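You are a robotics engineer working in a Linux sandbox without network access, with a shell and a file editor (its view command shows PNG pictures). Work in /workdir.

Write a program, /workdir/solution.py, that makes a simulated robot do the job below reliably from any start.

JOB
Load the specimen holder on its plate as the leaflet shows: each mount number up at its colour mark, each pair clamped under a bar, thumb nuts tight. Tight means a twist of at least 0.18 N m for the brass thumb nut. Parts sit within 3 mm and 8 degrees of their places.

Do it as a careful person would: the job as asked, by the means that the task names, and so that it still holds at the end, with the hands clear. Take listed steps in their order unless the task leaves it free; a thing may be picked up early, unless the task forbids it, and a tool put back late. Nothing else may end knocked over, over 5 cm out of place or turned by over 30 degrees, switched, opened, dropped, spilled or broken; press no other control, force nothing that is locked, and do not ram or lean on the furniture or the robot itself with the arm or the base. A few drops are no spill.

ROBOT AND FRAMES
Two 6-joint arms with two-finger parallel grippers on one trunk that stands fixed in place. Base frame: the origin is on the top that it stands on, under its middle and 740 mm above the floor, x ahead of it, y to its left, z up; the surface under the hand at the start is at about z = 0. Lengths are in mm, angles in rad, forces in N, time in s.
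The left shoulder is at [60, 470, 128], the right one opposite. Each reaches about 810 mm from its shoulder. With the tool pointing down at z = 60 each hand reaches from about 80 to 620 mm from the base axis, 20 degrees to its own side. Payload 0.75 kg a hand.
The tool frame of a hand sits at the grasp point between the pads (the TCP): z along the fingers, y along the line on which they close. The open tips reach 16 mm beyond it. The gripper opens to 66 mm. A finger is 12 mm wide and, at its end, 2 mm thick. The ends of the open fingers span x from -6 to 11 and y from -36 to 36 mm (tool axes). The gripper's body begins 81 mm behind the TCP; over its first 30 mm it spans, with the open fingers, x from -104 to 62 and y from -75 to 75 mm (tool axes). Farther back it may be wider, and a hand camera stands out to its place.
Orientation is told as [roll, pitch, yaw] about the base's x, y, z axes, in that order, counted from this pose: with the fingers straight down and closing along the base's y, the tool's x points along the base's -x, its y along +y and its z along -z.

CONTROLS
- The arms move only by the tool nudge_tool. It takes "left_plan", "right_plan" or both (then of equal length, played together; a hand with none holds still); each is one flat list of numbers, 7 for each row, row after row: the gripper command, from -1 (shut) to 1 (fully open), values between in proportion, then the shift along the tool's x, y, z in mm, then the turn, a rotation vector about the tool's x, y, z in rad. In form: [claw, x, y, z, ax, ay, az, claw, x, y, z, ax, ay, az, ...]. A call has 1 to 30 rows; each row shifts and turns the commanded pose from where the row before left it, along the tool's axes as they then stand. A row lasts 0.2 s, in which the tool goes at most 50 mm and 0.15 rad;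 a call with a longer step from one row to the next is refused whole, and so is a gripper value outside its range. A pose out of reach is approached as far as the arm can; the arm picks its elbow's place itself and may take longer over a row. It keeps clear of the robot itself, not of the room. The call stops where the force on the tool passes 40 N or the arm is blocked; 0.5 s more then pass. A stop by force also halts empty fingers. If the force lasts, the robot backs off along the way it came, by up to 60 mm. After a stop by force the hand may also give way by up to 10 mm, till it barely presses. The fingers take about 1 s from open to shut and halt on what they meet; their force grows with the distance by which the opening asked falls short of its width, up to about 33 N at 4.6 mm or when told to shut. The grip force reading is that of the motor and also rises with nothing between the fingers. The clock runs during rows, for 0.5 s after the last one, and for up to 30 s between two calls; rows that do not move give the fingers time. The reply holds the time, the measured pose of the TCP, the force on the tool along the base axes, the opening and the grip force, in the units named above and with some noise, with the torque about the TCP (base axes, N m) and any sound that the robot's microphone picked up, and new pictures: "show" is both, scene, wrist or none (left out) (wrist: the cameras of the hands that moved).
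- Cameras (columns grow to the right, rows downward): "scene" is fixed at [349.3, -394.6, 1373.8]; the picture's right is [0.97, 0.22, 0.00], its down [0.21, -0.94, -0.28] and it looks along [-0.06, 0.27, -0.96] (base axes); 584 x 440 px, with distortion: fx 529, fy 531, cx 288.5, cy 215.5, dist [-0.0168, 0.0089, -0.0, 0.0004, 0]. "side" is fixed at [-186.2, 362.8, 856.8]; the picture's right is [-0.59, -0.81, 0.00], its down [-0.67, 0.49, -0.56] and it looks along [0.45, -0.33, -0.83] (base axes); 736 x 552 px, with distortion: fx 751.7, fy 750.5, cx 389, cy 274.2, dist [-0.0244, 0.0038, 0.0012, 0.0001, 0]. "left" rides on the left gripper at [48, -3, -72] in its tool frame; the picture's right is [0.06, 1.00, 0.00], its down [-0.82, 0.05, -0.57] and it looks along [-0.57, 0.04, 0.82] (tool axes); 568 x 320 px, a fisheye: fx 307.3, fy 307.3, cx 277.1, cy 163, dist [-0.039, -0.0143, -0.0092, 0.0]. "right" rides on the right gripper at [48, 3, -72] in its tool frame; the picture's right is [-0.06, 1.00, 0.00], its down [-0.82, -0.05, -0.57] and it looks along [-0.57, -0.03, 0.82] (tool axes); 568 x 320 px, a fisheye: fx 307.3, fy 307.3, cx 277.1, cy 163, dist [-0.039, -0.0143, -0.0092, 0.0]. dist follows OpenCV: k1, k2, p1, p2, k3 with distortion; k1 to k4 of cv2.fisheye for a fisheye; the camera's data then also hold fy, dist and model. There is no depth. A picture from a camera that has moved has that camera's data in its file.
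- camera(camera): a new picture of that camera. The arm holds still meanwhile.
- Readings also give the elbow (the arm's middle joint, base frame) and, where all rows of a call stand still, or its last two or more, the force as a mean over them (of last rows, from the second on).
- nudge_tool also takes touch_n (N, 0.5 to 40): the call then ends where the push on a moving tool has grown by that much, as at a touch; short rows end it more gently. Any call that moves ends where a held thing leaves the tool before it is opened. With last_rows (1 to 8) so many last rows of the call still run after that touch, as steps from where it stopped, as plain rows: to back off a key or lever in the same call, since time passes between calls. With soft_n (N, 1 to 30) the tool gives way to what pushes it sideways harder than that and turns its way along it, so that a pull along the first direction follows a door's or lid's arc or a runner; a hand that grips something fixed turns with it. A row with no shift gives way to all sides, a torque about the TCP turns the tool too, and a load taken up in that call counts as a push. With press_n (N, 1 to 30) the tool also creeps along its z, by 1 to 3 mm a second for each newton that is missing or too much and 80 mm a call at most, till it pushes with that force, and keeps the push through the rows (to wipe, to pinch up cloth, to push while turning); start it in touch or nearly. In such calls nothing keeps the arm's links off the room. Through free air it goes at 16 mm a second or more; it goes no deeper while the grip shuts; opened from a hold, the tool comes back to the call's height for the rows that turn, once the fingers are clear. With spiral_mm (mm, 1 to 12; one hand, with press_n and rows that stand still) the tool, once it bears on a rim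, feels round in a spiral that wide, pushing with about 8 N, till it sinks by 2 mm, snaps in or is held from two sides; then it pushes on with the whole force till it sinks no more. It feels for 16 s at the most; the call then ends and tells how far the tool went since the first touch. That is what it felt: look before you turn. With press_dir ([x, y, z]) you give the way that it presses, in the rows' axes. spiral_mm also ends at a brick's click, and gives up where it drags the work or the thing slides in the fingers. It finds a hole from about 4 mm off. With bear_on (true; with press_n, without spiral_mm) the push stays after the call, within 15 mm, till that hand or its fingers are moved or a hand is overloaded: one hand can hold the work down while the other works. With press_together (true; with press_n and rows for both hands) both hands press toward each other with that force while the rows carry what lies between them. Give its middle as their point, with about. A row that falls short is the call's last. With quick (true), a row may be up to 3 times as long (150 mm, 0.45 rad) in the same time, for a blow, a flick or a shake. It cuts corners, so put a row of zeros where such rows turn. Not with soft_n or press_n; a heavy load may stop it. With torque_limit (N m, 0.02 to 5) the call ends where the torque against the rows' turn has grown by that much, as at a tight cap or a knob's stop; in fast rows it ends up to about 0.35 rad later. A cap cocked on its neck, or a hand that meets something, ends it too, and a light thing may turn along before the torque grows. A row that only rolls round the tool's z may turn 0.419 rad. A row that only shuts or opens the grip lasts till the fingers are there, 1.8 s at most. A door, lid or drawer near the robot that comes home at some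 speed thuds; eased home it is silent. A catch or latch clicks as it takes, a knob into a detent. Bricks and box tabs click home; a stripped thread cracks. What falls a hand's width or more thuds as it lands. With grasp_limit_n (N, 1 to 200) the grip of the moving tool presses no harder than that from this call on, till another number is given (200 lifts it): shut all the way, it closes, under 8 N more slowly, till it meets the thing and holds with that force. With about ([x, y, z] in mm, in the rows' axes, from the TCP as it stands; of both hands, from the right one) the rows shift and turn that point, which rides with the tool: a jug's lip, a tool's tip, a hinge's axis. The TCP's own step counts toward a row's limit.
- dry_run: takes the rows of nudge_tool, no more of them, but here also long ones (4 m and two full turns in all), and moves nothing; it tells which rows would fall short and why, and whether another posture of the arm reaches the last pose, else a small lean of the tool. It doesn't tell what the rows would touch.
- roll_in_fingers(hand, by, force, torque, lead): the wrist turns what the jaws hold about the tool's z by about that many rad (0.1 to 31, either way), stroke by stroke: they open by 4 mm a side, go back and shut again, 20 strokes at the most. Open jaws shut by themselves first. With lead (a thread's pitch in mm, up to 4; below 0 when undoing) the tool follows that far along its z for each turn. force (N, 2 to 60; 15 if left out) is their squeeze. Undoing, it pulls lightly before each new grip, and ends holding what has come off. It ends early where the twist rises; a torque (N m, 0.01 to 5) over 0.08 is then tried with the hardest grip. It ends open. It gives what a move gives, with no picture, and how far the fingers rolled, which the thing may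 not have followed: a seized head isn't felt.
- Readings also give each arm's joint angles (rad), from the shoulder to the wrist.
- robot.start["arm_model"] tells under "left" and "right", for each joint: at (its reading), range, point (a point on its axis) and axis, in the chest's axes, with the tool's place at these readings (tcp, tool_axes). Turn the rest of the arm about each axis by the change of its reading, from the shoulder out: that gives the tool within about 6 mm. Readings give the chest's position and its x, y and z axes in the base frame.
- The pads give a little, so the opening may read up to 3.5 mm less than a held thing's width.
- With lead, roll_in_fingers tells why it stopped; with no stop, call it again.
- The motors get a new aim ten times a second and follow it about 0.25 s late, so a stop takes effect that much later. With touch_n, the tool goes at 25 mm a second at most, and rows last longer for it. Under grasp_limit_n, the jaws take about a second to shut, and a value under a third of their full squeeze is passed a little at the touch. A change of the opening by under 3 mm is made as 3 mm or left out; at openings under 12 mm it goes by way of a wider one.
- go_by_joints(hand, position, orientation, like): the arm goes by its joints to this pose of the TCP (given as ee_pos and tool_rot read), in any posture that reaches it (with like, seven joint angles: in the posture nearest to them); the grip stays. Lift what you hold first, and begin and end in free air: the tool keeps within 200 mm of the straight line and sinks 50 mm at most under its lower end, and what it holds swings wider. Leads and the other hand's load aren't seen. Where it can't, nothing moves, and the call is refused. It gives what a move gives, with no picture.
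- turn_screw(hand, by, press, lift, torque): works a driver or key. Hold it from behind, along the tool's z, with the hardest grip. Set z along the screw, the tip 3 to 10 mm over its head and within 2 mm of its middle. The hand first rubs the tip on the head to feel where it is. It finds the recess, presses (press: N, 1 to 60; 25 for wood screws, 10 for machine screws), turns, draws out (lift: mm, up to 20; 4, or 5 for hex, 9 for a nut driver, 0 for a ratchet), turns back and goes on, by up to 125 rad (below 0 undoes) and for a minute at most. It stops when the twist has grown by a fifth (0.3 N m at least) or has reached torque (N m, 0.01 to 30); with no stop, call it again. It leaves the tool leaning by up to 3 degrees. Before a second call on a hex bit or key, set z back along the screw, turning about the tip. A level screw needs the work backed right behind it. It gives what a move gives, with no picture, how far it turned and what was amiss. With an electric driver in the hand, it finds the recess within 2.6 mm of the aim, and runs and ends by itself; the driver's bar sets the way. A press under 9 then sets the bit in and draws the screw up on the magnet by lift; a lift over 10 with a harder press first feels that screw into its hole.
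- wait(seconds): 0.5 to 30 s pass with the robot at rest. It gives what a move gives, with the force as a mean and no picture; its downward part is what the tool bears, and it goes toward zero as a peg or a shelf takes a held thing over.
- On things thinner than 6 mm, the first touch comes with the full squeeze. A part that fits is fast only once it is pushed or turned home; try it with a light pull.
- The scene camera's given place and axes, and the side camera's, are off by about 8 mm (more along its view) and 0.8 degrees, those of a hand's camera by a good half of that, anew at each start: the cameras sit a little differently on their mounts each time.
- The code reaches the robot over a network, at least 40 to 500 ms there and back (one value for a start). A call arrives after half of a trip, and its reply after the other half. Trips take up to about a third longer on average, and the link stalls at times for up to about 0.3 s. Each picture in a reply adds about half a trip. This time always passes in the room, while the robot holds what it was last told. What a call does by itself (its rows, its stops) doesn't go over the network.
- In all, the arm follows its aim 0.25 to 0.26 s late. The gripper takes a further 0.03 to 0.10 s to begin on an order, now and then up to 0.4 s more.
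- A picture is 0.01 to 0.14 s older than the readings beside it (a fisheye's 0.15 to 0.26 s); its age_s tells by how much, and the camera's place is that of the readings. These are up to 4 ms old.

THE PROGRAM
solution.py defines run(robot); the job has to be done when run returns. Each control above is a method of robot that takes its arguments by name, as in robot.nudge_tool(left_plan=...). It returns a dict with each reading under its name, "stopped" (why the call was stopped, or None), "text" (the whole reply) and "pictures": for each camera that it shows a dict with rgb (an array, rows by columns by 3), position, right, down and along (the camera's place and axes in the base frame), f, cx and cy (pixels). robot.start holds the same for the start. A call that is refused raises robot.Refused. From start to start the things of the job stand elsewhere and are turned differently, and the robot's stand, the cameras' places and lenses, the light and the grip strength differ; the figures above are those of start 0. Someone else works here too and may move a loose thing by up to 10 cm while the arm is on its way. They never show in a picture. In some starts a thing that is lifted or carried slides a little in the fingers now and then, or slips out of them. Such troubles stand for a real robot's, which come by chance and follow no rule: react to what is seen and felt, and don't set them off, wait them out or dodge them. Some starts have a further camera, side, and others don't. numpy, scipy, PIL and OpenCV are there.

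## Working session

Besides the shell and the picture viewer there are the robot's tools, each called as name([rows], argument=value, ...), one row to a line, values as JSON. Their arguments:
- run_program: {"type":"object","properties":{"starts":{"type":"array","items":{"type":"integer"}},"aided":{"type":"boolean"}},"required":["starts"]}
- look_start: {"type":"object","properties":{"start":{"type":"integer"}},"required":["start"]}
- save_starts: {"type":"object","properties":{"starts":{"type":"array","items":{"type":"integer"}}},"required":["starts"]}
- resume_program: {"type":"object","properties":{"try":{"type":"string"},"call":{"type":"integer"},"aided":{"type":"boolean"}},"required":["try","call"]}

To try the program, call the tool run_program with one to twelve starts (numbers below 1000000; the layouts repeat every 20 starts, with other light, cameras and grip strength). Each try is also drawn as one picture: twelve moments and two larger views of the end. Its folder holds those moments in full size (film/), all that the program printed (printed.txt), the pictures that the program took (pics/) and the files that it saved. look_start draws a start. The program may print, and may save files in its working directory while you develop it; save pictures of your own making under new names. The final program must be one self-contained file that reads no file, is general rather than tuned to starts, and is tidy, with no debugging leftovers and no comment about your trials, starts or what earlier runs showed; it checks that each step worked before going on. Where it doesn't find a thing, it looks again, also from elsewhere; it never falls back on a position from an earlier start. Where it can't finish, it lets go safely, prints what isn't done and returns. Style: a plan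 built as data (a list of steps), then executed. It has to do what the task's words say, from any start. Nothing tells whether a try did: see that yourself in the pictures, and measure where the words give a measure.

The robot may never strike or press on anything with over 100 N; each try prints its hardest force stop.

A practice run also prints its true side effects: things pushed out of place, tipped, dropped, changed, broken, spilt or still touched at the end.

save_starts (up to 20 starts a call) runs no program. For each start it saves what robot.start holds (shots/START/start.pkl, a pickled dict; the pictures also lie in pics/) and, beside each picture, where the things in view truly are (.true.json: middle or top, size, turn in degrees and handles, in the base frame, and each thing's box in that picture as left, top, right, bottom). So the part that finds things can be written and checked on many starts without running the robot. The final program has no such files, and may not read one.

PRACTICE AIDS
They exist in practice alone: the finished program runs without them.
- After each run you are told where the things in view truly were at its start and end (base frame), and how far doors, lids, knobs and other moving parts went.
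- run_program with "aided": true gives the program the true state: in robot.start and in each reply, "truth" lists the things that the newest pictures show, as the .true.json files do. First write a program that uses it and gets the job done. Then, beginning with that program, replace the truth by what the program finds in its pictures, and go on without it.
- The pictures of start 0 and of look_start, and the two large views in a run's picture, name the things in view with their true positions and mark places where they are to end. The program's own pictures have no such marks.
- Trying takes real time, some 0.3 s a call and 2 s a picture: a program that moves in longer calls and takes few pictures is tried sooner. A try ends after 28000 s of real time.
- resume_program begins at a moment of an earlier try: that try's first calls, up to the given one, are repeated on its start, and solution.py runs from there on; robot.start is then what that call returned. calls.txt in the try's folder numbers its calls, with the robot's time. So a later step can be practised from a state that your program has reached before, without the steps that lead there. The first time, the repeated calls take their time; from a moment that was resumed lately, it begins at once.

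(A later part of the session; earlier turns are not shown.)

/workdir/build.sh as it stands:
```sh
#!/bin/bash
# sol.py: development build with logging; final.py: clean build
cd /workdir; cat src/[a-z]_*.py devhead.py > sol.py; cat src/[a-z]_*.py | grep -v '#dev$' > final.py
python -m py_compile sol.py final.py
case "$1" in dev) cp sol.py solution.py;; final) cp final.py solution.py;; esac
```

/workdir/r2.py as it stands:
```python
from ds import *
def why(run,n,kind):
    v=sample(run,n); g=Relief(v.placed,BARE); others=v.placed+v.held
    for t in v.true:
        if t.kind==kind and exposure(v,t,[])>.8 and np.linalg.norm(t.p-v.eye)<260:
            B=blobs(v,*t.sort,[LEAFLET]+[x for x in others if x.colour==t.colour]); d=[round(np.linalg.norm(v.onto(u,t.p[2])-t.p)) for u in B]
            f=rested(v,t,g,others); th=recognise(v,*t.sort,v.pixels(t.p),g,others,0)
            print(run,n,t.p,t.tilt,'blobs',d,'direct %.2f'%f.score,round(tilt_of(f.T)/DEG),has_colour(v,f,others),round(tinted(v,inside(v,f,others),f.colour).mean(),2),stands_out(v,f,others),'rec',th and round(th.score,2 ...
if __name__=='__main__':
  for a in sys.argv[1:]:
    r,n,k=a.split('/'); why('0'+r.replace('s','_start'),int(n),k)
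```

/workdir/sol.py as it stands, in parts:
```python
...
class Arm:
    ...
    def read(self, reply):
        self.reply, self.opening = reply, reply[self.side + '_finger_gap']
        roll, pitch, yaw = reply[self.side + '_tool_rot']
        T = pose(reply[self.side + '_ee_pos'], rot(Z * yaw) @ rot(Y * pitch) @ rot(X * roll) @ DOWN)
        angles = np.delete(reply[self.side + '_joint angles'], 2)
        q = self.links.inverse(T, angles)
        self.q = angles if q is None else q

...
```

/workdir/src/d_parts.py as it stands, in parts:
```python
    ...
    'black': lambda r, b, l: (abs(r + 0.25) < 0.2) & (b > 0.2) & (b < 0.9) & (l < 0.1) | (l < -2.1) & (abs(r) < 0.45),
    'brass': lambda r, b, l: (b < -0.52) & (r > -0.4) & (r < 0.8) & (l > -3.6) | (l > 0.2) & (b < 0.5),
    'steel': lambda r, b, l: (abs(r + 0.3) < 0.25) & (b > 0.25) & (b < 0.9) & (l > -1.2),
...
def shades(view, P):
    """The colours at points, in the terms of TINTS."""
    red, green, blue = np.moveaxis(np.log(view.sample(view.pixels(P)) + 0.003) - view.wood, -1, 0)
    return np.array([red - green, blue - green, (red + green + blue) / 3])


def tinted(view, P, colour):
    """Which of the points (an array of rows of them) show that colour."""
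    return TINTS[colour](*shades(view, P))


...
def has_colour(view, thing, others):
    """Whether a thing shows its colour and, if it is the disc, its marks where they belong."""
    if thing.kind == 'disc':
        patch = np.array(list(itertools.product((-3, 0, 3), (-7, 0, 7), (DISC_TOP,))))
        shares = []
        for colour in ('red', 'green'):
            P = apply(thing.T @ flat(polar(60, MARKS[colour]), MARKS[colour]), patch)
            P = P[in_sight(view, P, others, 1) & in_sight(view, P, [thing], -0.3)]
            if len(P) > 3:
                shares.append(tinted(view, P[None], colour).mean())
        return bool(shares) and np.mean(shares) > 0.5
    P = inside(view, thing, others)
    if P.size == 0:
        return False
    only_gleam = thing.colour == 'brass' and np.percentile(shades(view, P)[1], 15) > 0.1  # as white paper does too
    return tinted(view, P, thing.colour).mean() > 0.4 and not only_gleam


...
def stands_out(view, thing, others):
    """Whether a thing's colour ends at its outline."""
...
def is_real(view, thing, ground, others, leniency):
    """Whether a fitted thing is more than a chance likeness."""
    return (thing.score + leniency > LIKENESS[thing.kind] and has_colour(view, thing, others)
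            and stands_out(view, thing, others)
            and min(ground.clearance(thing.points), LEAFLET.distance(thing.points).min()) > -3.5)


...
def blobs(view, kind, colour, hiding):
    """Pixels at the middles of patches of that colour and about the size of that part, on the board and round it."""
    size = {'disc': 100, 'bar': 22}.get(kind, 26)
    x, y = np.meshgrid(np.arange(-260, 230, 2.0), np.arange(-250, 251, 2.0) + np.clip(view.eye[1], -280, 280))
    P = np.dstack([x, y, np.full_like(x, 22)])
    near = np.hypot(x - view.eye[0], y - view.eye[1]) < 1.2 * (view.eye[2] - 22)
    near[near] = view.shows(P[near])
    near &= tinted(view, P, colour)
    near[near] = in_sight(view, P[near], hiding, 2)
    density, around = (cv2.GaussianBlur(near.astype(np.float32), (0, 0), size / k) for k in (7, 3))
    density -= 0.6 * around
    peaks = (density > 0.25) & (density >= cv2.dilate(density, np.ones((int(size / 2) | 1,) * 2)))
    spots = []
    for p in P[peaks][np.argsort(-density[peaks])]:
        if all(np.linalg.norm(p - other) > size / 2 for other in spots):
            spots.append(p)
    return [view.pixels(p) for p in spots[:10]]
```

View /workdir/v/m.png

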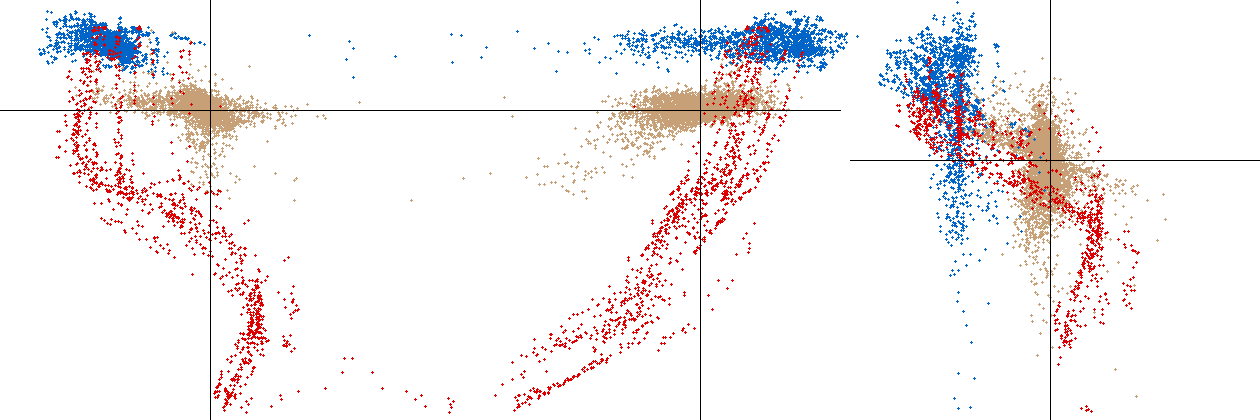

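```bash
cd /workdir && python - <<'E'
p='src/d_parts.py'; s=open(p).read()
s=s.replace("(l > -3.6) | (l > 0.2) & (b < 0.5),","(l > -3.6) | (l > -0.3) & (r < -0.2) & (b < 0.25),")
s=s.replace('''    if P.size == 0:
        return False
    only_gleam = thing.colour == 'brass' and np.percentile(shades(view, P)[1], 15) > 0.1  # as white paper does too
    return tinted(view, P, thing.colour).mean() > 0.4 and not only_gleam
''','''    least = 0.22 if thing.colour == 'brass' else 0.4  # a gleam may whiten most of a nut
    return P.size > 0 and tinted(view, P, thing.colour).mean() > least
''')
s=s.replace('''            and stands_out(view, thing, others)
''','''            and (thing.score > 0.8 or stands_out(view, thing, others))
''')
s=s.replace('''    spots = []
    for p in P[peaks][np.argsort(-density[peaks])]:
        if all(''','''    patches, spots = cv2.connectedComponents(near.astype(np.uint8))[1], []
    for peak in np.argwhere(peaks)[np.argsort(-density[peaks])]:
        p, patch = P[tuple(peak)], P[patches == patches[tuple(peak)]]
        if kind == 'bar' and len(patch) < 500:
            p = patch.mean(0)
        if all(''')
open(p,'w').write(s)
E
./build.sh; python r2.py 19s6/57/nut 19s8/78/nut 19s8/220/bar 22s14/243/nut 22s3/101/nut 19s7/38/nut; time python r1.py 1 "run in('022_start3','022_start16','022_start15','022_start14') and 28<n<41"
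```

```text
019_start6 57 [  87. -316.   20.] 0 blobs [36, 42] direct 0.86 0 True 0.62 True rec 0.85
019_start8 78 [  78. -372.   20.] 0 blobs [10] direct 0.83 0 False 0.19 False rec None
019_start8 220 [ 55. 335.  25.] 0 blobs [2] direct 0.85 0 True 1.0 True rec 0.85
022_start14 243 [   0. -330.   20.] 0 blobs [53] direct 0.88 0 True 0.32 True rec 0.88
022_start3 101 [  16. -358.   20.] 0 blobs [5, 46, 106] direct 0.82 0 True 0.78 True rec 0.82
022_start3 101 [  89. -413.   13.] 90 blobs [81, 56, 194] direct 0.39 9 True 0.75 True rec None
019_start7 38 [  11. -363.   20.] 0 blobs [108, 147, 176, 165, 118, 9, 107, 122] direct 0.84 0 True 0.59 False rec 0.85
mount black 15 [-0.47  0.23 -0.02  0.    0.93] [0.35 0.51 0.02 0.   0.02] [0.86 0.91 0.93]
mount green 20 [-0.28  0.28 -0.01  0.    0.92] [0.4  0.47 0.02 0.   0.02] [0.87 0.88 0.9 ]
mount red 9 [-0.56  0.45 -0.02  0.    0.93] [0.27 0.42 0.02 0.   0.01] [0.9  0.91 0.91]
mount redT 2 [0.19 0.46 0.16 0.41 0.83] [0.38 0.03 0.14 0.25 0.  ] [0.83 0.83 0.83]
nut brass 27 [-0.2   0.07 -0.49  0.    0.82] [0.46 0.5  0.18 2.41 0.04] [0.73 0.77 0.79]
nut brassT 2 [-0.22 -0.29 -0.21  1.06  0.76] [0.33 0.57 0.12 1.06 0.05] [0.7  0.71 0.73]
20 looks Counter({'MISS': 1}) time 3.8433547735214235 6.336577415466309
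real	0m45.489s
user	1m16.620s
sys	0m0.470s
```

View /workdir/v/m.png

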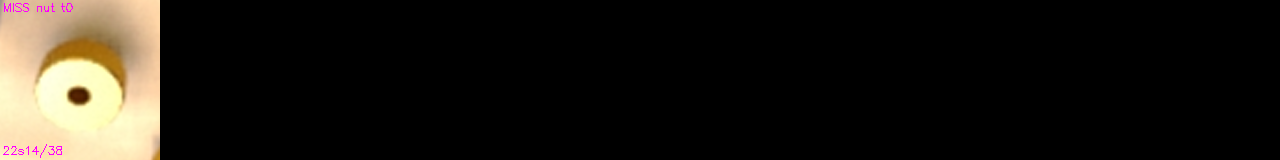

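```bash
cd /workdir && wc -l src/*.py devhead.py build.sh && cat build.sh && cat src/a_geom.py src/b_view.py
```

```text
  320 src/a_geom.py
  176 src/b_view.py
  304 src/c_arm.py
  250 src/d_parts.py
  244 src/e_station.py
  442 src/f_job.py
   64 devhead.py
    5 build.sh
 1805 total
#!/bin/bash
# sol.py: development build with logging; final.py: clean build
cd /workdir; cat src/[a-z]_*.py devhead.py > sol.py; cat src/[a-z]_*.py | grep -v '#dev$' > final.py
python -m py_compile sol.py final.py
case "$1" in dev) cp sol.py solution.py;; final) cp final.py solution.py;; esac
import itertools
from collections import Counter
from contextlib import suppress
from dataclasses import dataclass, field
from functools import cache, cached_property

import cv2
import numpy as np

cv2.setNumThreads(1)


# ---------------------------------------------------------------- poses

X, Y, Z = np.eye(3)
DEG = np.pi / 180


def unit(v):
    return v / (np.linalg.norm(v, axis=-1, keepdims=True) + 1e-12)


def rot(w):
    """Rotation matrix of a rotation vector."""
    return cv2.Rodrigues(np.asarray(w, float))[0]


def rotvec(R):
    """Rotation vector of a rotation matrix."""
    w = np.array([R[2, 1] - R[1, 2], R[0, 2] - R[2, 0], R[1, 0] - R[0, 1]]) / 2
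    sin, cos = np.linalg.norm(w), (np.trace(R) - 1) / 2
    if sin < 1e-4 and cos < 0:
        return cv2.Rodrigues(np.ascontiguousarray(R))[0].ravel()
    return w * (np.arctan2(sin, cos) / sin if sin > 1e-12 else 1.0)


def pose(p=(0, 0, 0), R=np.eye(3)):
    T = np.eye(4)
    T[:3, :3], T[:3, 3] = R, p
    return T


def from_axes(p, axes):
    """Pose from three axes that are given with few digits."""
    u, _, vt = np.linalg.svd(np.array(axes, float).T)
    return pose(p, u @ vt)


def inv(T):
    return pose(-T[:3, :3].T @ T[:3, 3], T[:3, :3].T)


def apply(T, P):
    return np.asarray(P, float) @ T[:3, :3].T + T[:3, 3]


def shifted(T, d):
    return pose(T[:3, 3] + d, T[:3, :3])


def nudged(T, x):
    """T shifted by x[:3] and turned about its own origin by x[3:], in the outer axes."""
    return pose(T[:3, 3] + x[:3], rot(x[3:]) @ T[:3, :3])


def gap(A, B):
    """The x for which nudged(B, x) is A."""
    return np.r_[A[:3, 3] - B[:3, 3], rotvec(A[:3, :3] @ B[:3, :3].T)]


def flat(p, yaw=0.0):
    return pose(p, rot(Z * yaw))


def yaw_of(T):
    return np.arctan2(T[1, 0], T[0, 0])


def tilt_of(T):
    return np.arccos(np.clip(T[2, 2], -1, 1))


def wrap(a, period=2 * np.pi):
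    return (a + period / 2) % period - period / 2


def polar(r, a, z=0.0):
    return np.array([r * np.cos(a), r * np.sin(a), z])


DOWN = np.diag([-1.0, 1.0, -1.0])


def hand_pose(p, yaw=0.0, lean=0.0):
    """Tool pose with the fingers down, leaning by `lean` about the line on which they close."""
    return pose(p, rot(Z * yaw) @ rot(Y * lean) @ DOWN)


def spread(shift, turn, axes=np.eye(3)):
    """Information matrix of a pose from its standard deviations (mm, degrees) along given axes."""
    L = np.zeros((6, 6))
    L[:3, :3] = axes @ np.diag(1 / np.square(np.ones(3) * shift)) @ axes.T
    L[3:, 3:] = axes @ np.diag(1 / np.square(np.ones(3) * turn * DEG)) @ axes.T
    return L


# ---------------------------------------------------------------- shapes

@dataclass
class Solid:
    """An upright box or cylinder in its part's frame, with round holes (x, y, radius)."""
    centre: np.ndarray
    half: np.ndarray
    round: bool
    holes: tuple = ()

    def distance(self, P):
        d = np.abs(P - self.centre)
        if self.round:
            d = np.c_[np.hypot(d[:, 0], d[:, 1]) - self.half[0], d[:, 2] - self.half[2]]
        else:
            d = d - self.half
        outer = np.linalg.norm(np.maximum(d, 0), axis=1) + np.minimum(d.max(1), 0)
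        return np.max([outer] + [r - np.hypot(P[:, 0] - x, P[:, 1] - y) for x, y, r in self.holes], axis=0)

    def points(self):
        """A grid of points that fills it."""
        P = np.array(list(itertools.product(*(np.linspace(-h, h, int(h / 3.5) + 2) for h in self.half))))
        if self.round:
            P[:, :2] *= np.minimum(1, self.half[0] / (np.hypot(P[:, :1], P[:, 1:2]) + 1e-9))
        return (P + self.centre)[self.distance(P + self.centre) < 0.01]

    def hides(self, P, eye, margin):
        """Which of the points the solid, grown by margin, hides from the eye."""
        o, d, half = P - self.centre, eye - P + 1e-9, self.half + margin
        a, b = (-half - o) / d, (half - o) / d
        t0, t1 = np.maximum(np.minimum(a, b).max(1), 0), np.minimum(np.maximum(a, b).min(1), 1)
        if self.round:
            dd, od = (d[:, :2] ** 2).sum(1), (o[:, :2] * d[:, :2]).sum(1)
            root = np.sqrt(np.maximum(od ** 2 - dd * ((o[:, :2] ** 2).sum(1) - half[0] ** 2), 0))
            t0, t1 = np.maximum(t0, (-od - root) / dd), np.minimum(t1, (-od + root) / dd)
        hidden = t1 > t0
        for x, y, r in self.holes:
            ends = [np.hypot(*(P[:, :2] + t[:, None] * d[:, :2] - (x, y)).T) for t in (t0, t1)]
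            hidden &= np.maximum(*ends) > r - margin
        return hidden


def cylinder(r, z0, z1, at=(0, 0), holes=()):
    return Solid(np.array([at[0], at[1], (z0 + z1) / 2]), np.array([r, r, (z1 - z0) / 2]), True, holes)


def box(hx, hy, z0, z1, at=(0, 0), holes=()):
    return Solid(np.array([at[0], at[1], (z0 + z1) / 2]), np.array([hx, hy, (z1 - z0) / 2]), False, holes)


def ring(r, z, at=(0, 0), n=32):
    """Edge samples are rows of a point and its tangent."""
    a = (np.arange(n) + 0.5) * 2 * np.pi / n
    return np.c_[at[0] + r * np.cos(a), at[1] + r * np.sin(a), z + 0 * a, -np.sin(a), np.cos(a), 0 * a]


def line(a, b, step):
    a, b = np.array(a, float), np.array(b, float)
    n = max(2, round(np.linalg.norm(b - a) / step))
    t = (np.arange(n)[:, None] + 1) / (n + 1)
    return np.c_[a + t * (b - a), np.tile(unit(b - a), (n, 1))]


CORNERS = np.array([(-1, -1), (1, -1), (1, 1), (-1, 1)])


def frame(hx, hy, z, step, at=(0, 0)):
    c = np.c_[CORNERS * (hx, hy) + at, np.full(4, z)]
    return np.vstack([line(c[i - 1], c[i], step) for i in range(4)])


def moved(T, edges):
    return np.c_[apply(T, edges[:, :3]), edges[:, 3:] @ T[:3, :3].T]


@dataclass
class Shape:
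    solids: list
    edges: np.ndarray = field(default_factory=lambda: np.zeros((0, 6)))
    outlined: list = field(default_factory=list)

    @cached_property
    def points(self):
        return np.vstack([s.points() for s in self.solids])

    @cached_property
    def radius(self):
        return max(np.linalg.norm(s.centre) + np.hypot(s.half[0], s.half[2] if s.round else np.hypot(*s.half[1:]))
                   for s in self.solids)

    def edges_from(self, eye):
        """The edges that the eye sees, with the outlines of the round sides."""
        E = [self.edges]
        for s in self.outlined:
            dx, dy = (eye - s.centre)[:2]
            if np.hypot(dx, dy) > 1.5 * s.half[0]:
                for side in (-1, 1):
                    p = s.centre + polar(s.half[0], np.arctan2(dy, dx) + side * np.arccos(s.half[0] / np.hypot(dx, dy)))
                    E.append(line(p - Z * s.half[2], p + Z * s.half[2], 3))
        E = np.vstack(E)
        return E[~self.hides(E[:, :3], eye, -0.3)]

    def hides(self, P, eye, margin):
        return np.any([s.hides(P, eye, margin) for s in self.solids], axis=0)

    def distance(self, P):
        return np.min([s.distance(P) for s in self.solids], axis=0)


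# The work's frame has its origin on the bench under the middle of the loading plate, x away from the robot.
BOARD_TOP, RACK_TOP, PLATE_TOP, PIN_TOP = 12.0, 20.0, 24.0, 40.0
BOARD_MIDDLE, BOARD_HALF, PLATE_HALF = (-10.0, 0.0), (130.0, 400.0), 80.0
PINS = [polar(58, a * DEG) for a in (0, 120)]

# Heights on the disc count from its underside.
DISC_RADIUS, LEDGE, DISC_TOP, KNOB_TOP, STUD_TOP = 69.0, 3.0, 12.0, 34.0, 42.0
MARKS = {'red': 180 * DEG, 'green': 300 * DEG, 'black': 60 * DEG}
POCKETS = {c: [polar(45, a + s * 30 * DEG) for s in (-1, 1)] for c, a in MARKS.items()}
STUDS = {c: polar(39, a) for c, a in MARKS.items()}


def board_shape():
    pins = [cylinder(4, PLATE_TOP, PIN_TOP - 3, p) for p in PINS]
    solids = [box(*BOARD_HALF, 0, BOARD_TOP, BOARD_MIDDLE), box(PLATE_HALF, PLATE_HALF, BOARD_TOP, PLATE_TOP)]
    rim = frame(*np.subtract(BOARD_HALF, 0.4), BOARD_TOP, 7, BOARD_MIDDLE)
    by_leaflet = (rim[:, 0] > 0) & (np.abs(rim[:, 1]) < 220)  # too like the leaflet's own edge
    edges = [rim[~by_leaflet], frame(PLATE_HALF - 0.45, PLATE_HALF - 0.45, PLATE_TOP, 4)]
    return Shape(solids + pins, np.vstack(edges), pins)


def racks_shape():
    """The low wooden blocks on the board: the disc's rails, the bars' racks and the plate's brackets."""
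    rails = [box(60, 4, BOARD_TOP, RACK_TOP, (0, y)) for y in (167, 223)]
    racks = [box(14, 4, BOARD_TOP, RACK_TOP, (x, y)) for x in (-55, 0, 55) for y in (315, 355)]
    return Shape(rails + racks + [box(13.5, 13.5, BOARD_TOP, RACK_TOP - 2, 73.5 * c) for c in CORNERS])


def disc_shape():
    pockets = [p for pair in POCKETS.values() for p in pair]
    bores = tuple((p[0], p[1], 5.0) for p in PINS)
    body = [cylinder(DISC_RADIUS, 0, DISC_TOP, holes=bores + tuple((p[0], p[1], 16.0) for p in pockets)),
            cylinder(DISC_RADIUS, 0, LEDGE, holes=bores)]
    knob = cylinder(12, DISC_TOP, KNOB_TOP)
    studs = [cylinder(3, DISC_TOP, STUD_TOP - 1, p) for p in STUDS.values()]
    edges = [ring(DISC_RADIUS + 0.2, DISC_TOP, n=120), ring(12, KNOB_TOP)]
    edges += [ring(16.7, DISC_TOP, p, 20) for p in pockets] + [ring(12, LEDGE, p, 20) for p in pockets]
    edges += [ring(5.2, DISC_TOP, p, 8) for p in PINS]
    edges += [moved(flat(polar(60, a), a), frame(6, 11, DISC_TOP, 2.5)) for a in MARKS.values()]
    return Shape(body + [knob] + studs, np.vstack(edges), [knob] + studs)


def mount_shape():
    body = cylinder(15, -11, 11)
    return Shape([body], np.vstack([ring(14.75, 11), ring(14.9, -11)]), [body])


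def nut_shape():
    bore = ((0, 0, 3.5),)
    head, collar = cylinder(12.9, -3.5, 7.5, holes=bore), cylinder(7.7, -7.5, -3.5, holes=bore)
    rings = [ring(12.65, 7.35), ring(12.8, -3.5), ring(3.55, 7.5, n=16), ring(7.7, -7.5, n=16), ring(3.5, -7.5, n=12)]
    return Shape([head, collar], np.vstack(rings), [head, collar])


def bar_shape():
    posts = [line((*c, -5), (*c, 5), 3) for c in CORNERS * (33, 8)]
    faces = [e for z in (-5, 5) for e in (frame(33, 7.8, z, 3), ring(4.55, z, n=14))]
    return Shape([box(33, 8, -5, 5, holes=((0, 0, 4.5),))], np.vstack(faces + posts))


@dataclass(eq=False)
class Thing:
    kind: str
    shape: Shape
    T: np.ndarray
    colour: str = ''
    score: float = 0.0  # how well it fitted when it was last seen
    doubted: bool = False

    @property
    def sort(self):
        return self.kind, self.colour

    @property
    def p(self):
        return self.T[:3, 3]

    @property
    def points(self):
        return apply(self.T, self.shape.points)

    def at(self, T):
        return Thing(self.kind, self.shape, T, self.colour)

    def distance(self, P):
        return self.shape.distance(apply(inv(self.T), P))

    def top_under(self, P):
        """The height of an upright thing's top under or over each point; 0 beside it."""
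        Q, top = apply(inv(self.T), P), np.zeros(len(P))
        for s in self.shape.solids:
            Q[:, 2] = s.centre[2]
            top = np.maximum(top, (s.distance(Q) <= 0) * (self.p[2] + s.centre[2] + s.half[2]))
        return top

    def hides(self, P, eye, margin):
        back = inv(self.T)
        return self.shape.hides(apply(back, P), apply(back, eye), margin)

    def edges_from(self, eye):
        return moved(self.T, self.shape.edges_from(apply(inv(self.T), eye)))


SHAPES = {'disc': disc_shape(), 'mount': mount_shape(), 'nut': nut_shape(), 'bar': bar_shape()}
BOARD, RACKS = Thing('board', board_shape(), np.eye(4)), Thing('racks', racks_shape(), np.eye(4))


# ---------------------------------------------------------------- pictures

class View:
    """A picture, its lens and the pose T of its camera."""

    def __init__(self, picture, T):
        self.rgb, self.T = picture['rgb'], T
        self.f = np.array([picture['f'], picture.get('fy', picture['f'])])
        self.c = np.array([picture['cx'], picture['cy']])
        self.k = np.array(picture.get('dist', np.zeros(5)))
        self.fisheye = picture.get('model') == 'fisheye'
        self.light = cv2.GaussianBlur((self.rgb.astype(np.float32) / 255) ** 2.2, (0, 0), 0.7)
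        self.clear = np.zeros(self.rgb.shape[:2], np.uint8)
        self.clear[4:-4, 4:-4] = 1
        if self.fisheye:
            self.clear &= cv2.circle(np.zeros_like(self.clear), self.c.astype(int), int(self.f[0]), 1, -1)

    @property
    def eye(self):
        return self.T[:3, 3]

    def pixels(self, P):
        x, y, z = np.moveaxis((P - self.eye) @ self.T[:3, :3], -1, 0)
        k = self.k
        if self.fisheye:
            r = np.hypot(x, y) + 1e-9
            t = np.minimum(np.arctan2(r, z), 1.25)
            s = t * np.polyval([k[3], k[2], k[1], k[0], 1], t * t) / r
            u = x * s, y * s
        else:
            x, y = (np.clip(a / np.maximum(z, 1), -1.5, 1.5) for a in (x, y))
            r2 = x * x + y * y
            s = np.polyval([k[4], k[1], k[0], 1], r2)
            u = (x * s + 2 * k[2] * x * y + k[3] * (r2 + 2 * x * x),
                 y * s + 2 * k[3] * x * y + k[2] * (r2 + 2 * y * y))
        return np.stack(u, -1) * self.f + self.c

    def ray(self, pixel):
        u = (np.asarray(pixel, float) - self.c) / self.f
        r = t = np.linalg.norm(u) + 1e-9
        for _ in range(8):
            t = min(1.25, r / np.polyval(np.r_[self.k[3::-1] if self.fisheye else self.k[1::-1], 1], t * t))
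        return self.T[:3, :3] @ unit(np.r_[u / r * (np.tan(t) if self.fisheye else t), 1])

    def onto(self, pixel, z):
        d = self.ray(pixel)
        return self.eye + d * (z - self.eye[2]) / min(d[2], -0.05)

    def cover(self, outline):
        """Marks what lies behind a polygon in space as hidden."""
        P = np.vstack([np.linspace(a, b, 20) for a, b in zip(outline, np.roll(outline, -1, 0))])
        polygon = [np.round(self.pixels(P)).astype(np.int32)]
        cv2.fillPoly(self.clear, polygon, 0)
        cv2.polylines(self.clear, polygon, True, 0, 5)

    def shows(self, P):
        u = np.clip(np.round(self.pixels(P)).astype(int), 0, np.array(self.clear.shape[::-1]) - 1)
        return self.clear[u[..., 1], u[..., 0]] > 0

    def sample(self, pixels):
        return cv2.remap(self.light, pixels.astype(np.float32), None, cv2.INTER_LINEAR,
                         borderMode=cv2.BORDER_REPLICATE)

    def across(self, E):
        """Pixels of edge samples and the directions across them."""
        u = self.pixels(E[:, :3])
        t = unit(self.pixels(E[:, :3] + 0.05 * E[:, 3:]) - u)
        return u, np.c_[-t[:, 1], t[:, 0]]

    def offsets(self, E, reach):
        """For each edge sample: pixels across it per mm, how far off the picture's edge is, and if there is one."""
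        u, n = self.across(E)
        s = np.arange(-reach - 1, reach + 1.01, 0.5)
        profile = self.sample(u[:, None] + s[:, None] * n[:, None])
        gain = 116 * (profile.mean(1, keepdims=True) + 0.01) ** -0.545
        slope = np.linalg.norm((profile[:, 2:] - profile[:, :-2]) * gain, axis=2)
        before, here, after, s = slope[:, :-2], slope[:, 1:-1], slope[:, 2:], s[2:-2]
        merit = here * (here >= np.maximum(before, after)) * np.exp(-0.5 * (s / (0.8 * reach)) ** 2)
        best = np.arange(len(E)), merit.argmax(1)
        bend = before[best] - 2 * here[best] + after[best] - 1e-9
        d = s[best[1]] + 0.5 * np.clip(0.5 * (before[best] - after[best]) / bend, -1, 1)
        g = np.stack([((self.pixels(E[:, :3] + 0.05 * e) - u) * n).sum(1) / 0.05 for e in np.eye(3)], 1)
        return g, d, (merit[best] > 0) & (here[best] > 5)

    @cached_property
    def edge_maps(self):
        """How much each pixel looks like an edge, for eight directions, with a blank border."""
        image = 16 * np.sqrt(cv2.GaussianBlur(self.rgb.astype(np.float32), (0, 0), 0.7) + 10)
        gx, gy = cv2.Sobel(image, cv2.CV_32F, 1, 0) / 8, cv2.Sobel(image, cv2.CV_32F, 0, 1) / 8
        xx, xy, yy = (gx * gx).sum(2), (gx * gy).sum(2), (gy * gy).sum(2)
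        turns = [(float(np.cos(k * np.pi / 8)), float(np.sin(k * np.pi / 8))) for k in range(8)]
        slopes = [np.sqrt(np.maximum(xx * c * c + 2 * xy * c * s + yy * s * s, 0)) for c, s in turns]
        maps = []
        for k in range(8):
            m = cv2.dilate(np.clip((slopes[k] - 1.5 * slopes[k - 4]) / 12, 0, 1), np.ones((3, 3)))
            maps.append(np.pad((cv2.GaussianBlur(m, (0, 0), 1.5) - 0.2) * self.clear, BORDER))
        return np.array(maps)

    def slide(self, E, span):
        """The best shift of the edges in the picture, up to span pixels, after its score."""
        u, n = self.across(E)
        k = np.round(np.arctan2(n[:, 1], n[:, 0]) / (np.pi / 8)).astype(int) % 8
        windows = np.lib.stride_tricks.sliding_window_view(self.edge_maps, (2 * span + 1,) * 2, axis=(1, 2))
        u = np.round(u).astype(int) + BORDER - span
        inside = np.all((u >= 0) & (u < windows.shape[2:0:-1]), axis=1)
        scores = windows[k[inside], u[inside, 1], u[inside, 0]].sum(0)
        row, column = np.unravel_index(scores.argmax(), scores.shape)
        return scores[row, column], np.array([column, row]) - span


BORDER = 90


@dataclass
class Match:
    """How well a model's edges lie on the picture's."""
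    hits: int = 0
    share: float = 0.0  # of the samples in view
    quality: float = 0.0  # the same, but near misses count in part and the worst direction counts extra
    information: np.ndarray = None


def fit(view, E, mover, expected, trust, reaches, faint=False):
    """Adjusts the pose of mover (the view itself, or what the edges E belong to) till E lies on the picture's edges.

    Samples that are marked as faint take little from the quality when they are not found.
    """
    if len(E) < 8:
        return Match()
    start = mover.T
    for reach in reaches:
        now = E if mover is view else moved(mover.T @ inv(start), E)
        g, d, found = view.offsets(now, reach)
        J = np.c_[g, np.cross(now[:, :3] - mover.T[:3, 3], g)] * (-1 if mover is view else 1)
        x = np.zeros(6)
        for _ in range(4):
            w = found / (1 + ((d - J @ x) / (0.25 * reach)) ** 2)
            H = J.T @ (J * w[:, None])
            x = np.linalg.solve(H + trust, J.T @ (w * d) + trust @ gap(expected, mover.T))
        mover.T = nudged(mover.T, x)
    misses = np.abs(d - J @ x) / np.maximum(1, 0.6 * np.linalg.norm(g, axis=1))
    hits, close = found & (misses < 1), found / (1 + misses ** 4)
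    weight = np.where(faint, 0.35, np.ones(len(E)))
    facing = (view.across(now)[1] @ np.array([polar(1, a)[:2] for a in np.arange(8) * np.pi / 8]).T) ** 8
    worst = np.min((weight * close @ facing + 1) / (weight @ facing + 2))
    return Match(int(hits.sum()), hits.mean(), 0.7 * np.average(close, weights=weight) + 0.3 * worst, H)


def edges_in(view, things, others=(), shown=True):
    """The edges of things that neither they nor the others hide from the view."""
    parts = []
    for thing in things:
        E = thing.edges_from(view.eye)
        E = E[view.shows(E[:, :3])] if shown else E
        for other in {*things, *others} - {thing}:
            E = E[~other.hides(E[:, :3], view.eye, -0.3)]
        parts.append(E)
    return np.vstack(parts)


def search_camera(view, things, steps, span):
    """Takes the best of the given changes of the camera's pose, each with the best change of its aim."""
    start, E, tried = view.T, edges_in(view, things, shown=False), []
    for step in steps:
        view.T = step(start)
        score, (du, dv) = view.slide(E, span)
        tried.append((score, view.T @ pose(R=rot([dv / view.f[1], -du / view.f[0], 0]))))
    view.T = max(tried, key=lambda t: t[0])[1]


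def locate_camera(view, things, others, trust, reaches=(6, 5, 4)):
    expected = view.T
    fit(view, edges_in(view, things, others), view, expected, trust, reaches)
    return fit(view, edges_in(view, things, others), view, expected, trust, (3, 2, 2))
```

```bash
cd /workdir && cat src/c_arm.py
```

```text
# ---------------------------------------------------------------- arms

class Trouble(Exception):
    """Something did not go as meant."""


OPEN, TIP = 66.0, 15.0
GRAIN = np.repeat([0.1, 0.01 * DEG], 3)  # the smallest steps that a row holds


def on_finger(side, opening, points):
    """Tool coordinates of points whose y counts outward from a finger's pad."""
    return (np.array(points, float) + Y * opening / 2) * (1, side, 1)


def finger_edges(opening):
    ends = [(8.35, 2, 15), (13.6, 14.2, -12), (8.35, 0.1, 15), (-1.7, 0, 15), (-1.7, 0, 15), (-15.9, 3.95, -25)]
    pairs = np.vstack([on_finger(side, opening, ends) for side in (-1, 1)]).reshape(-1, 2, 3)
    return np.vstack([line(a, b, 1.5) for a, b in pairs])


def finger_outline(side, opening):
    """What a finger and its knuckle hide from the hand's camera."""
    return on_finger(side, opening, [(8.35, 0, 15), (8.35, 2, 15), (14.5, 16.2, -16.5), (25, 9, -41), (25, 90, -41),
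                                     (-30, 90, -75), (-34, 6, -75), (-1.7, 0, 15)])


@cache
def hand_points(opening):
    """Points on the outside of the fingers, the knuckles, the camera and the gripper's body."""
    finger = [(x, y, TIP + 1 - s) for s in (0, 4, 8, 12, 17, 23, 30, 40)
              for x in np.linspace(-3 - 0.36 * s, 9 + 0.2 * s, 3) for y in (0, 2.5 + 0.45 * s)]
    knuckle = list(itertools.product((-20, 2, 25), (10, 26, 42), (-32, -55)))
    camera = list(itertools.product((30, 70), (-22, 22), (-60,)))
    body = list(itertools.product(np.linspace(-104, 62, 7), np.linspace(-75, 75, 5), (-81, -130)))
    return np.vstack([on_finger(side, opening, finger + knuckle) for side in (-1, 1)] + [camera, body])


def given_pose(picture):
    return from_axes(picture['position'], [picture['right'], picture['down'], picture['along']])


def lever(point, pivot):
    """How a pose at point changes when it is shifted and turned about the pivot."""
    J = np.eye(6)
    J[:3, 3:] = np.cross(np.eye(3), point - pivot).T
    return J


class Linkage:
    """An arm's six joints in the base frame."""

    def __init__(self, start, side):
        model = start['arm_model'][side]
        live = [i for i, axis in enumerate(model['axis']) if np.any(axis)]
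        chest = np.array(start[side + '_ee_pos']) - model['tcp']
        self.at, self.range = np.array(model['at'])[live], np.array(model['range'])[live]
        self.points, self.axes = np.array(model['point'])[live] + chest, unit(np.array(model['axis'])[live])
        self.tool = from_axes(chest + model['tcp'], model['tool_axes'])
        self.roll_sense = np.sign(self.axes[5] @ self.tool[:3, 2])
        self.length = np.linalg.norm(np.diff(self.points[[1, 2, 4]], axis=0), axis=1).sum()

    def forward(self, q):
        """The tool's pose, its Jacobian and the joints' places."""
        T, points, axes = np.eye(4), [], []
        for point, axis, turn in zip(self.points, self.axes, q - self.at):
            points.append(apply(T, point))
            axes.append(T[:3, :3] @ axis)
            R = rot(axis * turn)
            T = T @ pose(point - R @ point, R)
        T, points = T @ self.tool, np.array(points)
        return T, np.c_[np.cross(axes, T[:3, 3] - points), axes].T, points

    def inverse(self, T, q):
        """The joint angles for a tool pose, found from q on, or None."""
        weight = np.array([1, 1, 1, 200, 200, 200])
        for _ in range(30):
            here, J, _ = self.forward(q)
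            miss, J = gap(T, here) * weight, J * weight[:, None]
            if np.abs(miss).max() < 0.01:
                return q
            step = np.linalg.solve(J.T @ J + np.eye(6), J.T @ miss)
            q = q + step * min(1, 0.5 / (np.abs(step).max() + 1e-9))
        return None


class Arm:
    """An arm that is moved by true poses in the work's frame and learns its own errors from its camera."""

    def __init__(self, robot, side):
        self.robot, self.side, self.links = robot, side, Linkage(robot.start, side)
        self.q = self.links.at.copy()
        self.aim = self.q.copy()
        self.opening, self.reply = robot.start[side + '_finger_gap'], robot.start
        self.grip = OPEN
        self.offsets, self.base = np.zeros(6), np.eye(4)
        self.mount = self.given_mount = inv(self.links.tool) @ given_pose(robot.start['pictures'][side])
        self.rough_base, self.sightings, self.finger_sightings = self.base, [], []

    # -- where things are

    def tool_at(self, q):
        return self.base @ self.links.forward(q + self.offsets)[0]

    @property
    def tool(self):
        return self.tool_at(self.q)

    def stretch(self, T):
        """The share of the arm's length that a tool pose takes."""
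        links = self.links
        wrist = apply(inv(self.base) @ T @ inv(links.tool), links.points[4])
        return np.linalg.norm(wrist - links.points[1]) / links.length

    def joints_for(self, T, stretch=0.98):
        """Joint readings that put the tool at T with room to spare, or None."""
        links = self.links
        q = links.inverse(inv(self.base) @ T, links.at) if self.stretch(T) < stretch else None
        if q is None:
            return None
        q = wrap(q - self.offsets)
        return q if np.all((q > links.range[:, 0] + 0.06) & (q < links.range[:, 1] - 0.06)) else None

    # -- calibration

    def picture(self):
        """A new view from the hand's camera, placed by the joints' readings."""
        picture = self.robot.camera(camera=self.side)['pictures'][self.side]
        self.q = self.links.inverse(given_pose(picture) @ inv(self.given_mount), self.q)
        view = View(picture, self.tool @ self.mount)
        for side in (-1, 1):
            view.cover(apply(self.tool, finger_outline(side, self.opening)))
        return view

    def sight_fingers(self):
        """Finds how the camera sits on the hand from the edges of the empty fingers."""
        view = View(self.robot.camera(camera=self.side)['pictures'][self.side], self.mount)
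        E = finger_edges(self.opening)
        if not self.finger_sightings:
            tried = []
            for z in range(-24, 25, 4):
                view.T = shifted(self.given_mount, Z * z)
                score, shift = view.slide(E, 45)
                tips = Z * TIP
                moved_tips = view.eye + view.ray(view.pixels(tips) + shift) * np.linalg.norm(tips - view.eye)
                tried.append((score, shifted(view.T, tips - moved_tips)))
            view.T = max(tried, key=lambda t: t[0])[1]
        match = fit(view, E, view, self.given_mount, spread(6, 0.5), (8, 6, 4, 3, 2, 2))
        if match.share > 0.5:
            self.finger_sightings.append((view.T, softened(match.information, 0.25, 0.3)))
            self.calibrate()
        return match.share > 0.5

    def learn(self, view, match):
        self.sightings.append((self.q, view.T, softened(match.information, 0.4, 0.1)))
        self.calibrate()
        view.T = self.tool @ self.mount

    def calibrate(self):
        """Fits the joints' offsets, the base's place and the camera's mount to all that the camera has seen."""
        blocks = np.split(np.eye(18), 3)
        for _ in range(3):
            terms = [(blocks[0], -self.offsets, np.diag(1 / np.square(np.array([2, 1.5, 1.5, 3, 3, 3]) * DEG))),
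                     (blocks[1], gap(self.rough_base, self.base), spread(np.array([20, 20, 5]), np.array([0.5, 0.5, 2]))),
                     (blocks[2], gap(self.given_mount, self.mount), spread(6, 0.5))]
            terms += [(blocks[2], gap(T, self.mount), L) for T, L in self.finger_sightings]
            for q, T, L in self.sightings:
                tool, J, _ = self.links.forward(q + self.offsets)
                tool = self.base @ tool
                camera = tool @ self.mount
                J = np.c_[lever(camera[:3, 3], tool[:3, 3]) @ np.kron(np.eye(2), self.base[:3, :3]) @ J,
                          lever(camera[:3, 3], self.base[:3, 3]), np.kron(np.eye(2), tool[:3, :3])]
                terms.append((J, gap(T, camera), L))
            x, weights = np.zeros(18), np.ones(len(terms))
            for _ in range(3):
                x = np.linalg.solve(sum(w * J.T @ L @ J for w, (J, r, L) in zip(weights, terms)),
                                    sum(w * J.T @ L @ r for w, (J, r, L) in zip(weights, terms)))
                weights[3:] = [1 / (1 + (r - J @ x) @ L @ (r - J @ x) / 30) for J, r, L in terms[3:]]
            self.offsets = self.offsets + x[:6]
            self.base, self.mount = nudged(self.base, x[6:12]), nudged(self.mount, x[12:])

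    # -- moving

    def read(self, reply):
        self.reply, self.opening = reply, reply[self.side + '_finger_gap']
        roll, pitch, yaw = reply[self.side + '_tool_rot']
        T = pose(reply[self.side + '_ee_pos'], rot(Z * yaw) @ rot(Y * pitch) @ rot(X * roll) @ DOWN)
        angles = np.delete(reply[self.side + '_joint angles'], 2)
        q = self.links.inverse(T, angles)
        self.q = angles if q is None else q

    def send(self, steps):
        """Plays steps: shifts and turns in the tool's axes."""
        for i in range(0, len(steps), 30):
            plan = [float(v) for step in steps[i:i + 30] for v in (2 * self.grip / OPEN - 1, *step)]
            reply = self.robot.nudge_tool(**{self.side + '_plan': plan})
            self.read(reply)
            if reply['stopped'] or 'out of reach' in reply['text']:
                self.aim = self.q.copy()
                raise Trouble(f'the {self.side} arm was stopped ({reply["stopped"] or "out of reach"})')

    def path(self, goals, pace, start=None):
        """Joint readings, one set a row, along straight lines from the start (or from here) through the goals."""
        marks = [self.q if start is None else self.joints_for(start, 0.993)] + [self.joints_for(T, 0.993) for T in goals]
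        if any(q is None for q in marks):
            raise Trouble(f'the {self.side} arm does not reach')
        joints = []
        for q, end in zip(marks, marks[1:]):
            begin = self.tool_at(q)
            way = gap(self.tool_at(end), begin)
            turn = max(np.linalg.norm(way[3:]), abs(end[5] - q[5]) - abs(end[0] - q[0]))
            n = int(1.5 * max(np.linalg.norm(way[:3]) / pace, turn / 0.11)) + 1
            for t in np.arange(1, n + 1) / n:
                t = t * t * (3 - 2 * t)
                between = q + t * (end - q)
                T = inv(self.base) @ pose(begin[:3, 3] + t * way[:3], self.tool_at(between)[:3, :3])
                straight = self.links.inverse(T, between + self.offsets)
                joints.append(between if straight is None else straight - self.offsets)
        return joints

    def play(self, q):
        """How far friction lets each joint rest from its aim; the shoulder's grows with the reach."""
        points = self.links.forward(q)[2]
        return np.array([2.4, 0.03 * np.linalg.norm((points[4] - points[1])[:2]), 6.5, 2.5, 3, 3]) * 1e-3

    def steer(self, aims):
        """Sends the joints' aims through these values, a row each."""
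        aimed, steps = self.links.forward(self.aim)[0], []
        for aim in aims:
            goal = self.links.forward(aim)[0]
            way = gap(goal, aimed)
            for left in range(int(max(np.linalg.norm(way[:3]) / 49, np.linalg.norm(way[3:]) / 0.148)) + 1, 0, -1):
                step = gap(inv(aimed) @ goal, np.eye(4)) / left
                steps.append(np.round(step / GRAIN) * GRAIN)
                aimed = aimed @ nudged(np.eye(4), steps[-1])
        self.aim = aims[-1]
        self.send(steps)

    def drive(self, joints, trust):
        """Sends the joints through these readings, and leads each of them by its play.

        In free air, where the joints come to rest shows where they are aimed; trust weighs that.
        """
        here, lead, aims = self.q, np.zeros(6), []
        for q in joints:
            play = self.play(q)
            here, lead = q, np.clip(lead + 5 * (q - here), -play, play)
            aims.append(here + lead)
        self.steer(aims + aims[-1:])
        self.aim = self.aim + trust * (self.q - here)

    def move(self, *goals, pace=35.0, trust=None):
        far = np.linalg.norm(goals[-1][:3, 3] - self.tool[:3, 3])
        self.drive(self.path(goals, pace), min(0.5 + far / 200, 1) if trust is None else trust)

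    def settle(self, goal, within):
        """Corrects the tool's pose a few times, till it is that near the goal."""
        for _ in range(4):
            miss = gap(goal, self.tool)
            if np.linalg.norm(miss[:3] * (1, 1, 0.6)) < within and np.linalg.norm(miss[3:]) < 1.2 * DEG:
                break
            self.move(goal)

    def wiggle(self, radius):
        """Lets the wrist take the tool round in a spiral of that radius, and back to its middle."""
        turns = [polar(radius / 210 * min(1, k / 6), k * np.pi / 4)[:2] for k in range(1, 16)]
        self.steer([self.aim + np.r_[0, 0, 0, turn, 0] for turn in turns] + [self.aim] * 2)

    @property
    def wrist(self):
        """How far the hand is rolled about its own z."""
        return self.links.roll_sense * self.q[5]

    @property
    def twist(self):
        """The torque that works against a roll to the right."""
        return -self.links.forward(self.q)[0][:3, 2] @ self.reply[self.side + '_torque']

    def roll(self, to, pace=0.41):
        """Rolls the hand about its own z."""
        turn = to - self.links.roll_sense * self.aim[5]
        n = int(abs(turn) / pace) + 1
        self.aim = self.aim + np.r_[np.zeros(5), self.links.roll_sense * turn]
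        self.send([np.r_[np.zeros(5), turn / n]] * n)

        self.grip = opening
        self.send([np.zeros(6)] * 2)

    def back_off(self, opening):
        """Sets the grip and draws the hand back along its fingers, as far as it will go."""
        with suppress(Trouble):
            self.set_grip(opening)
        with suppress(Trouble):
            self.send([np.r_[-8 * Z, 0, 0, 0]] * 5)
        self.aim = self.q.copy()


def softened(information, shift, turn):
    """The information that is left when a pose is also uncertain by that much (mm, degrees)."""
    floor = spread(shift, turn)
    return floor - floor @ np.linalg.solve(information + floor, floor)
```

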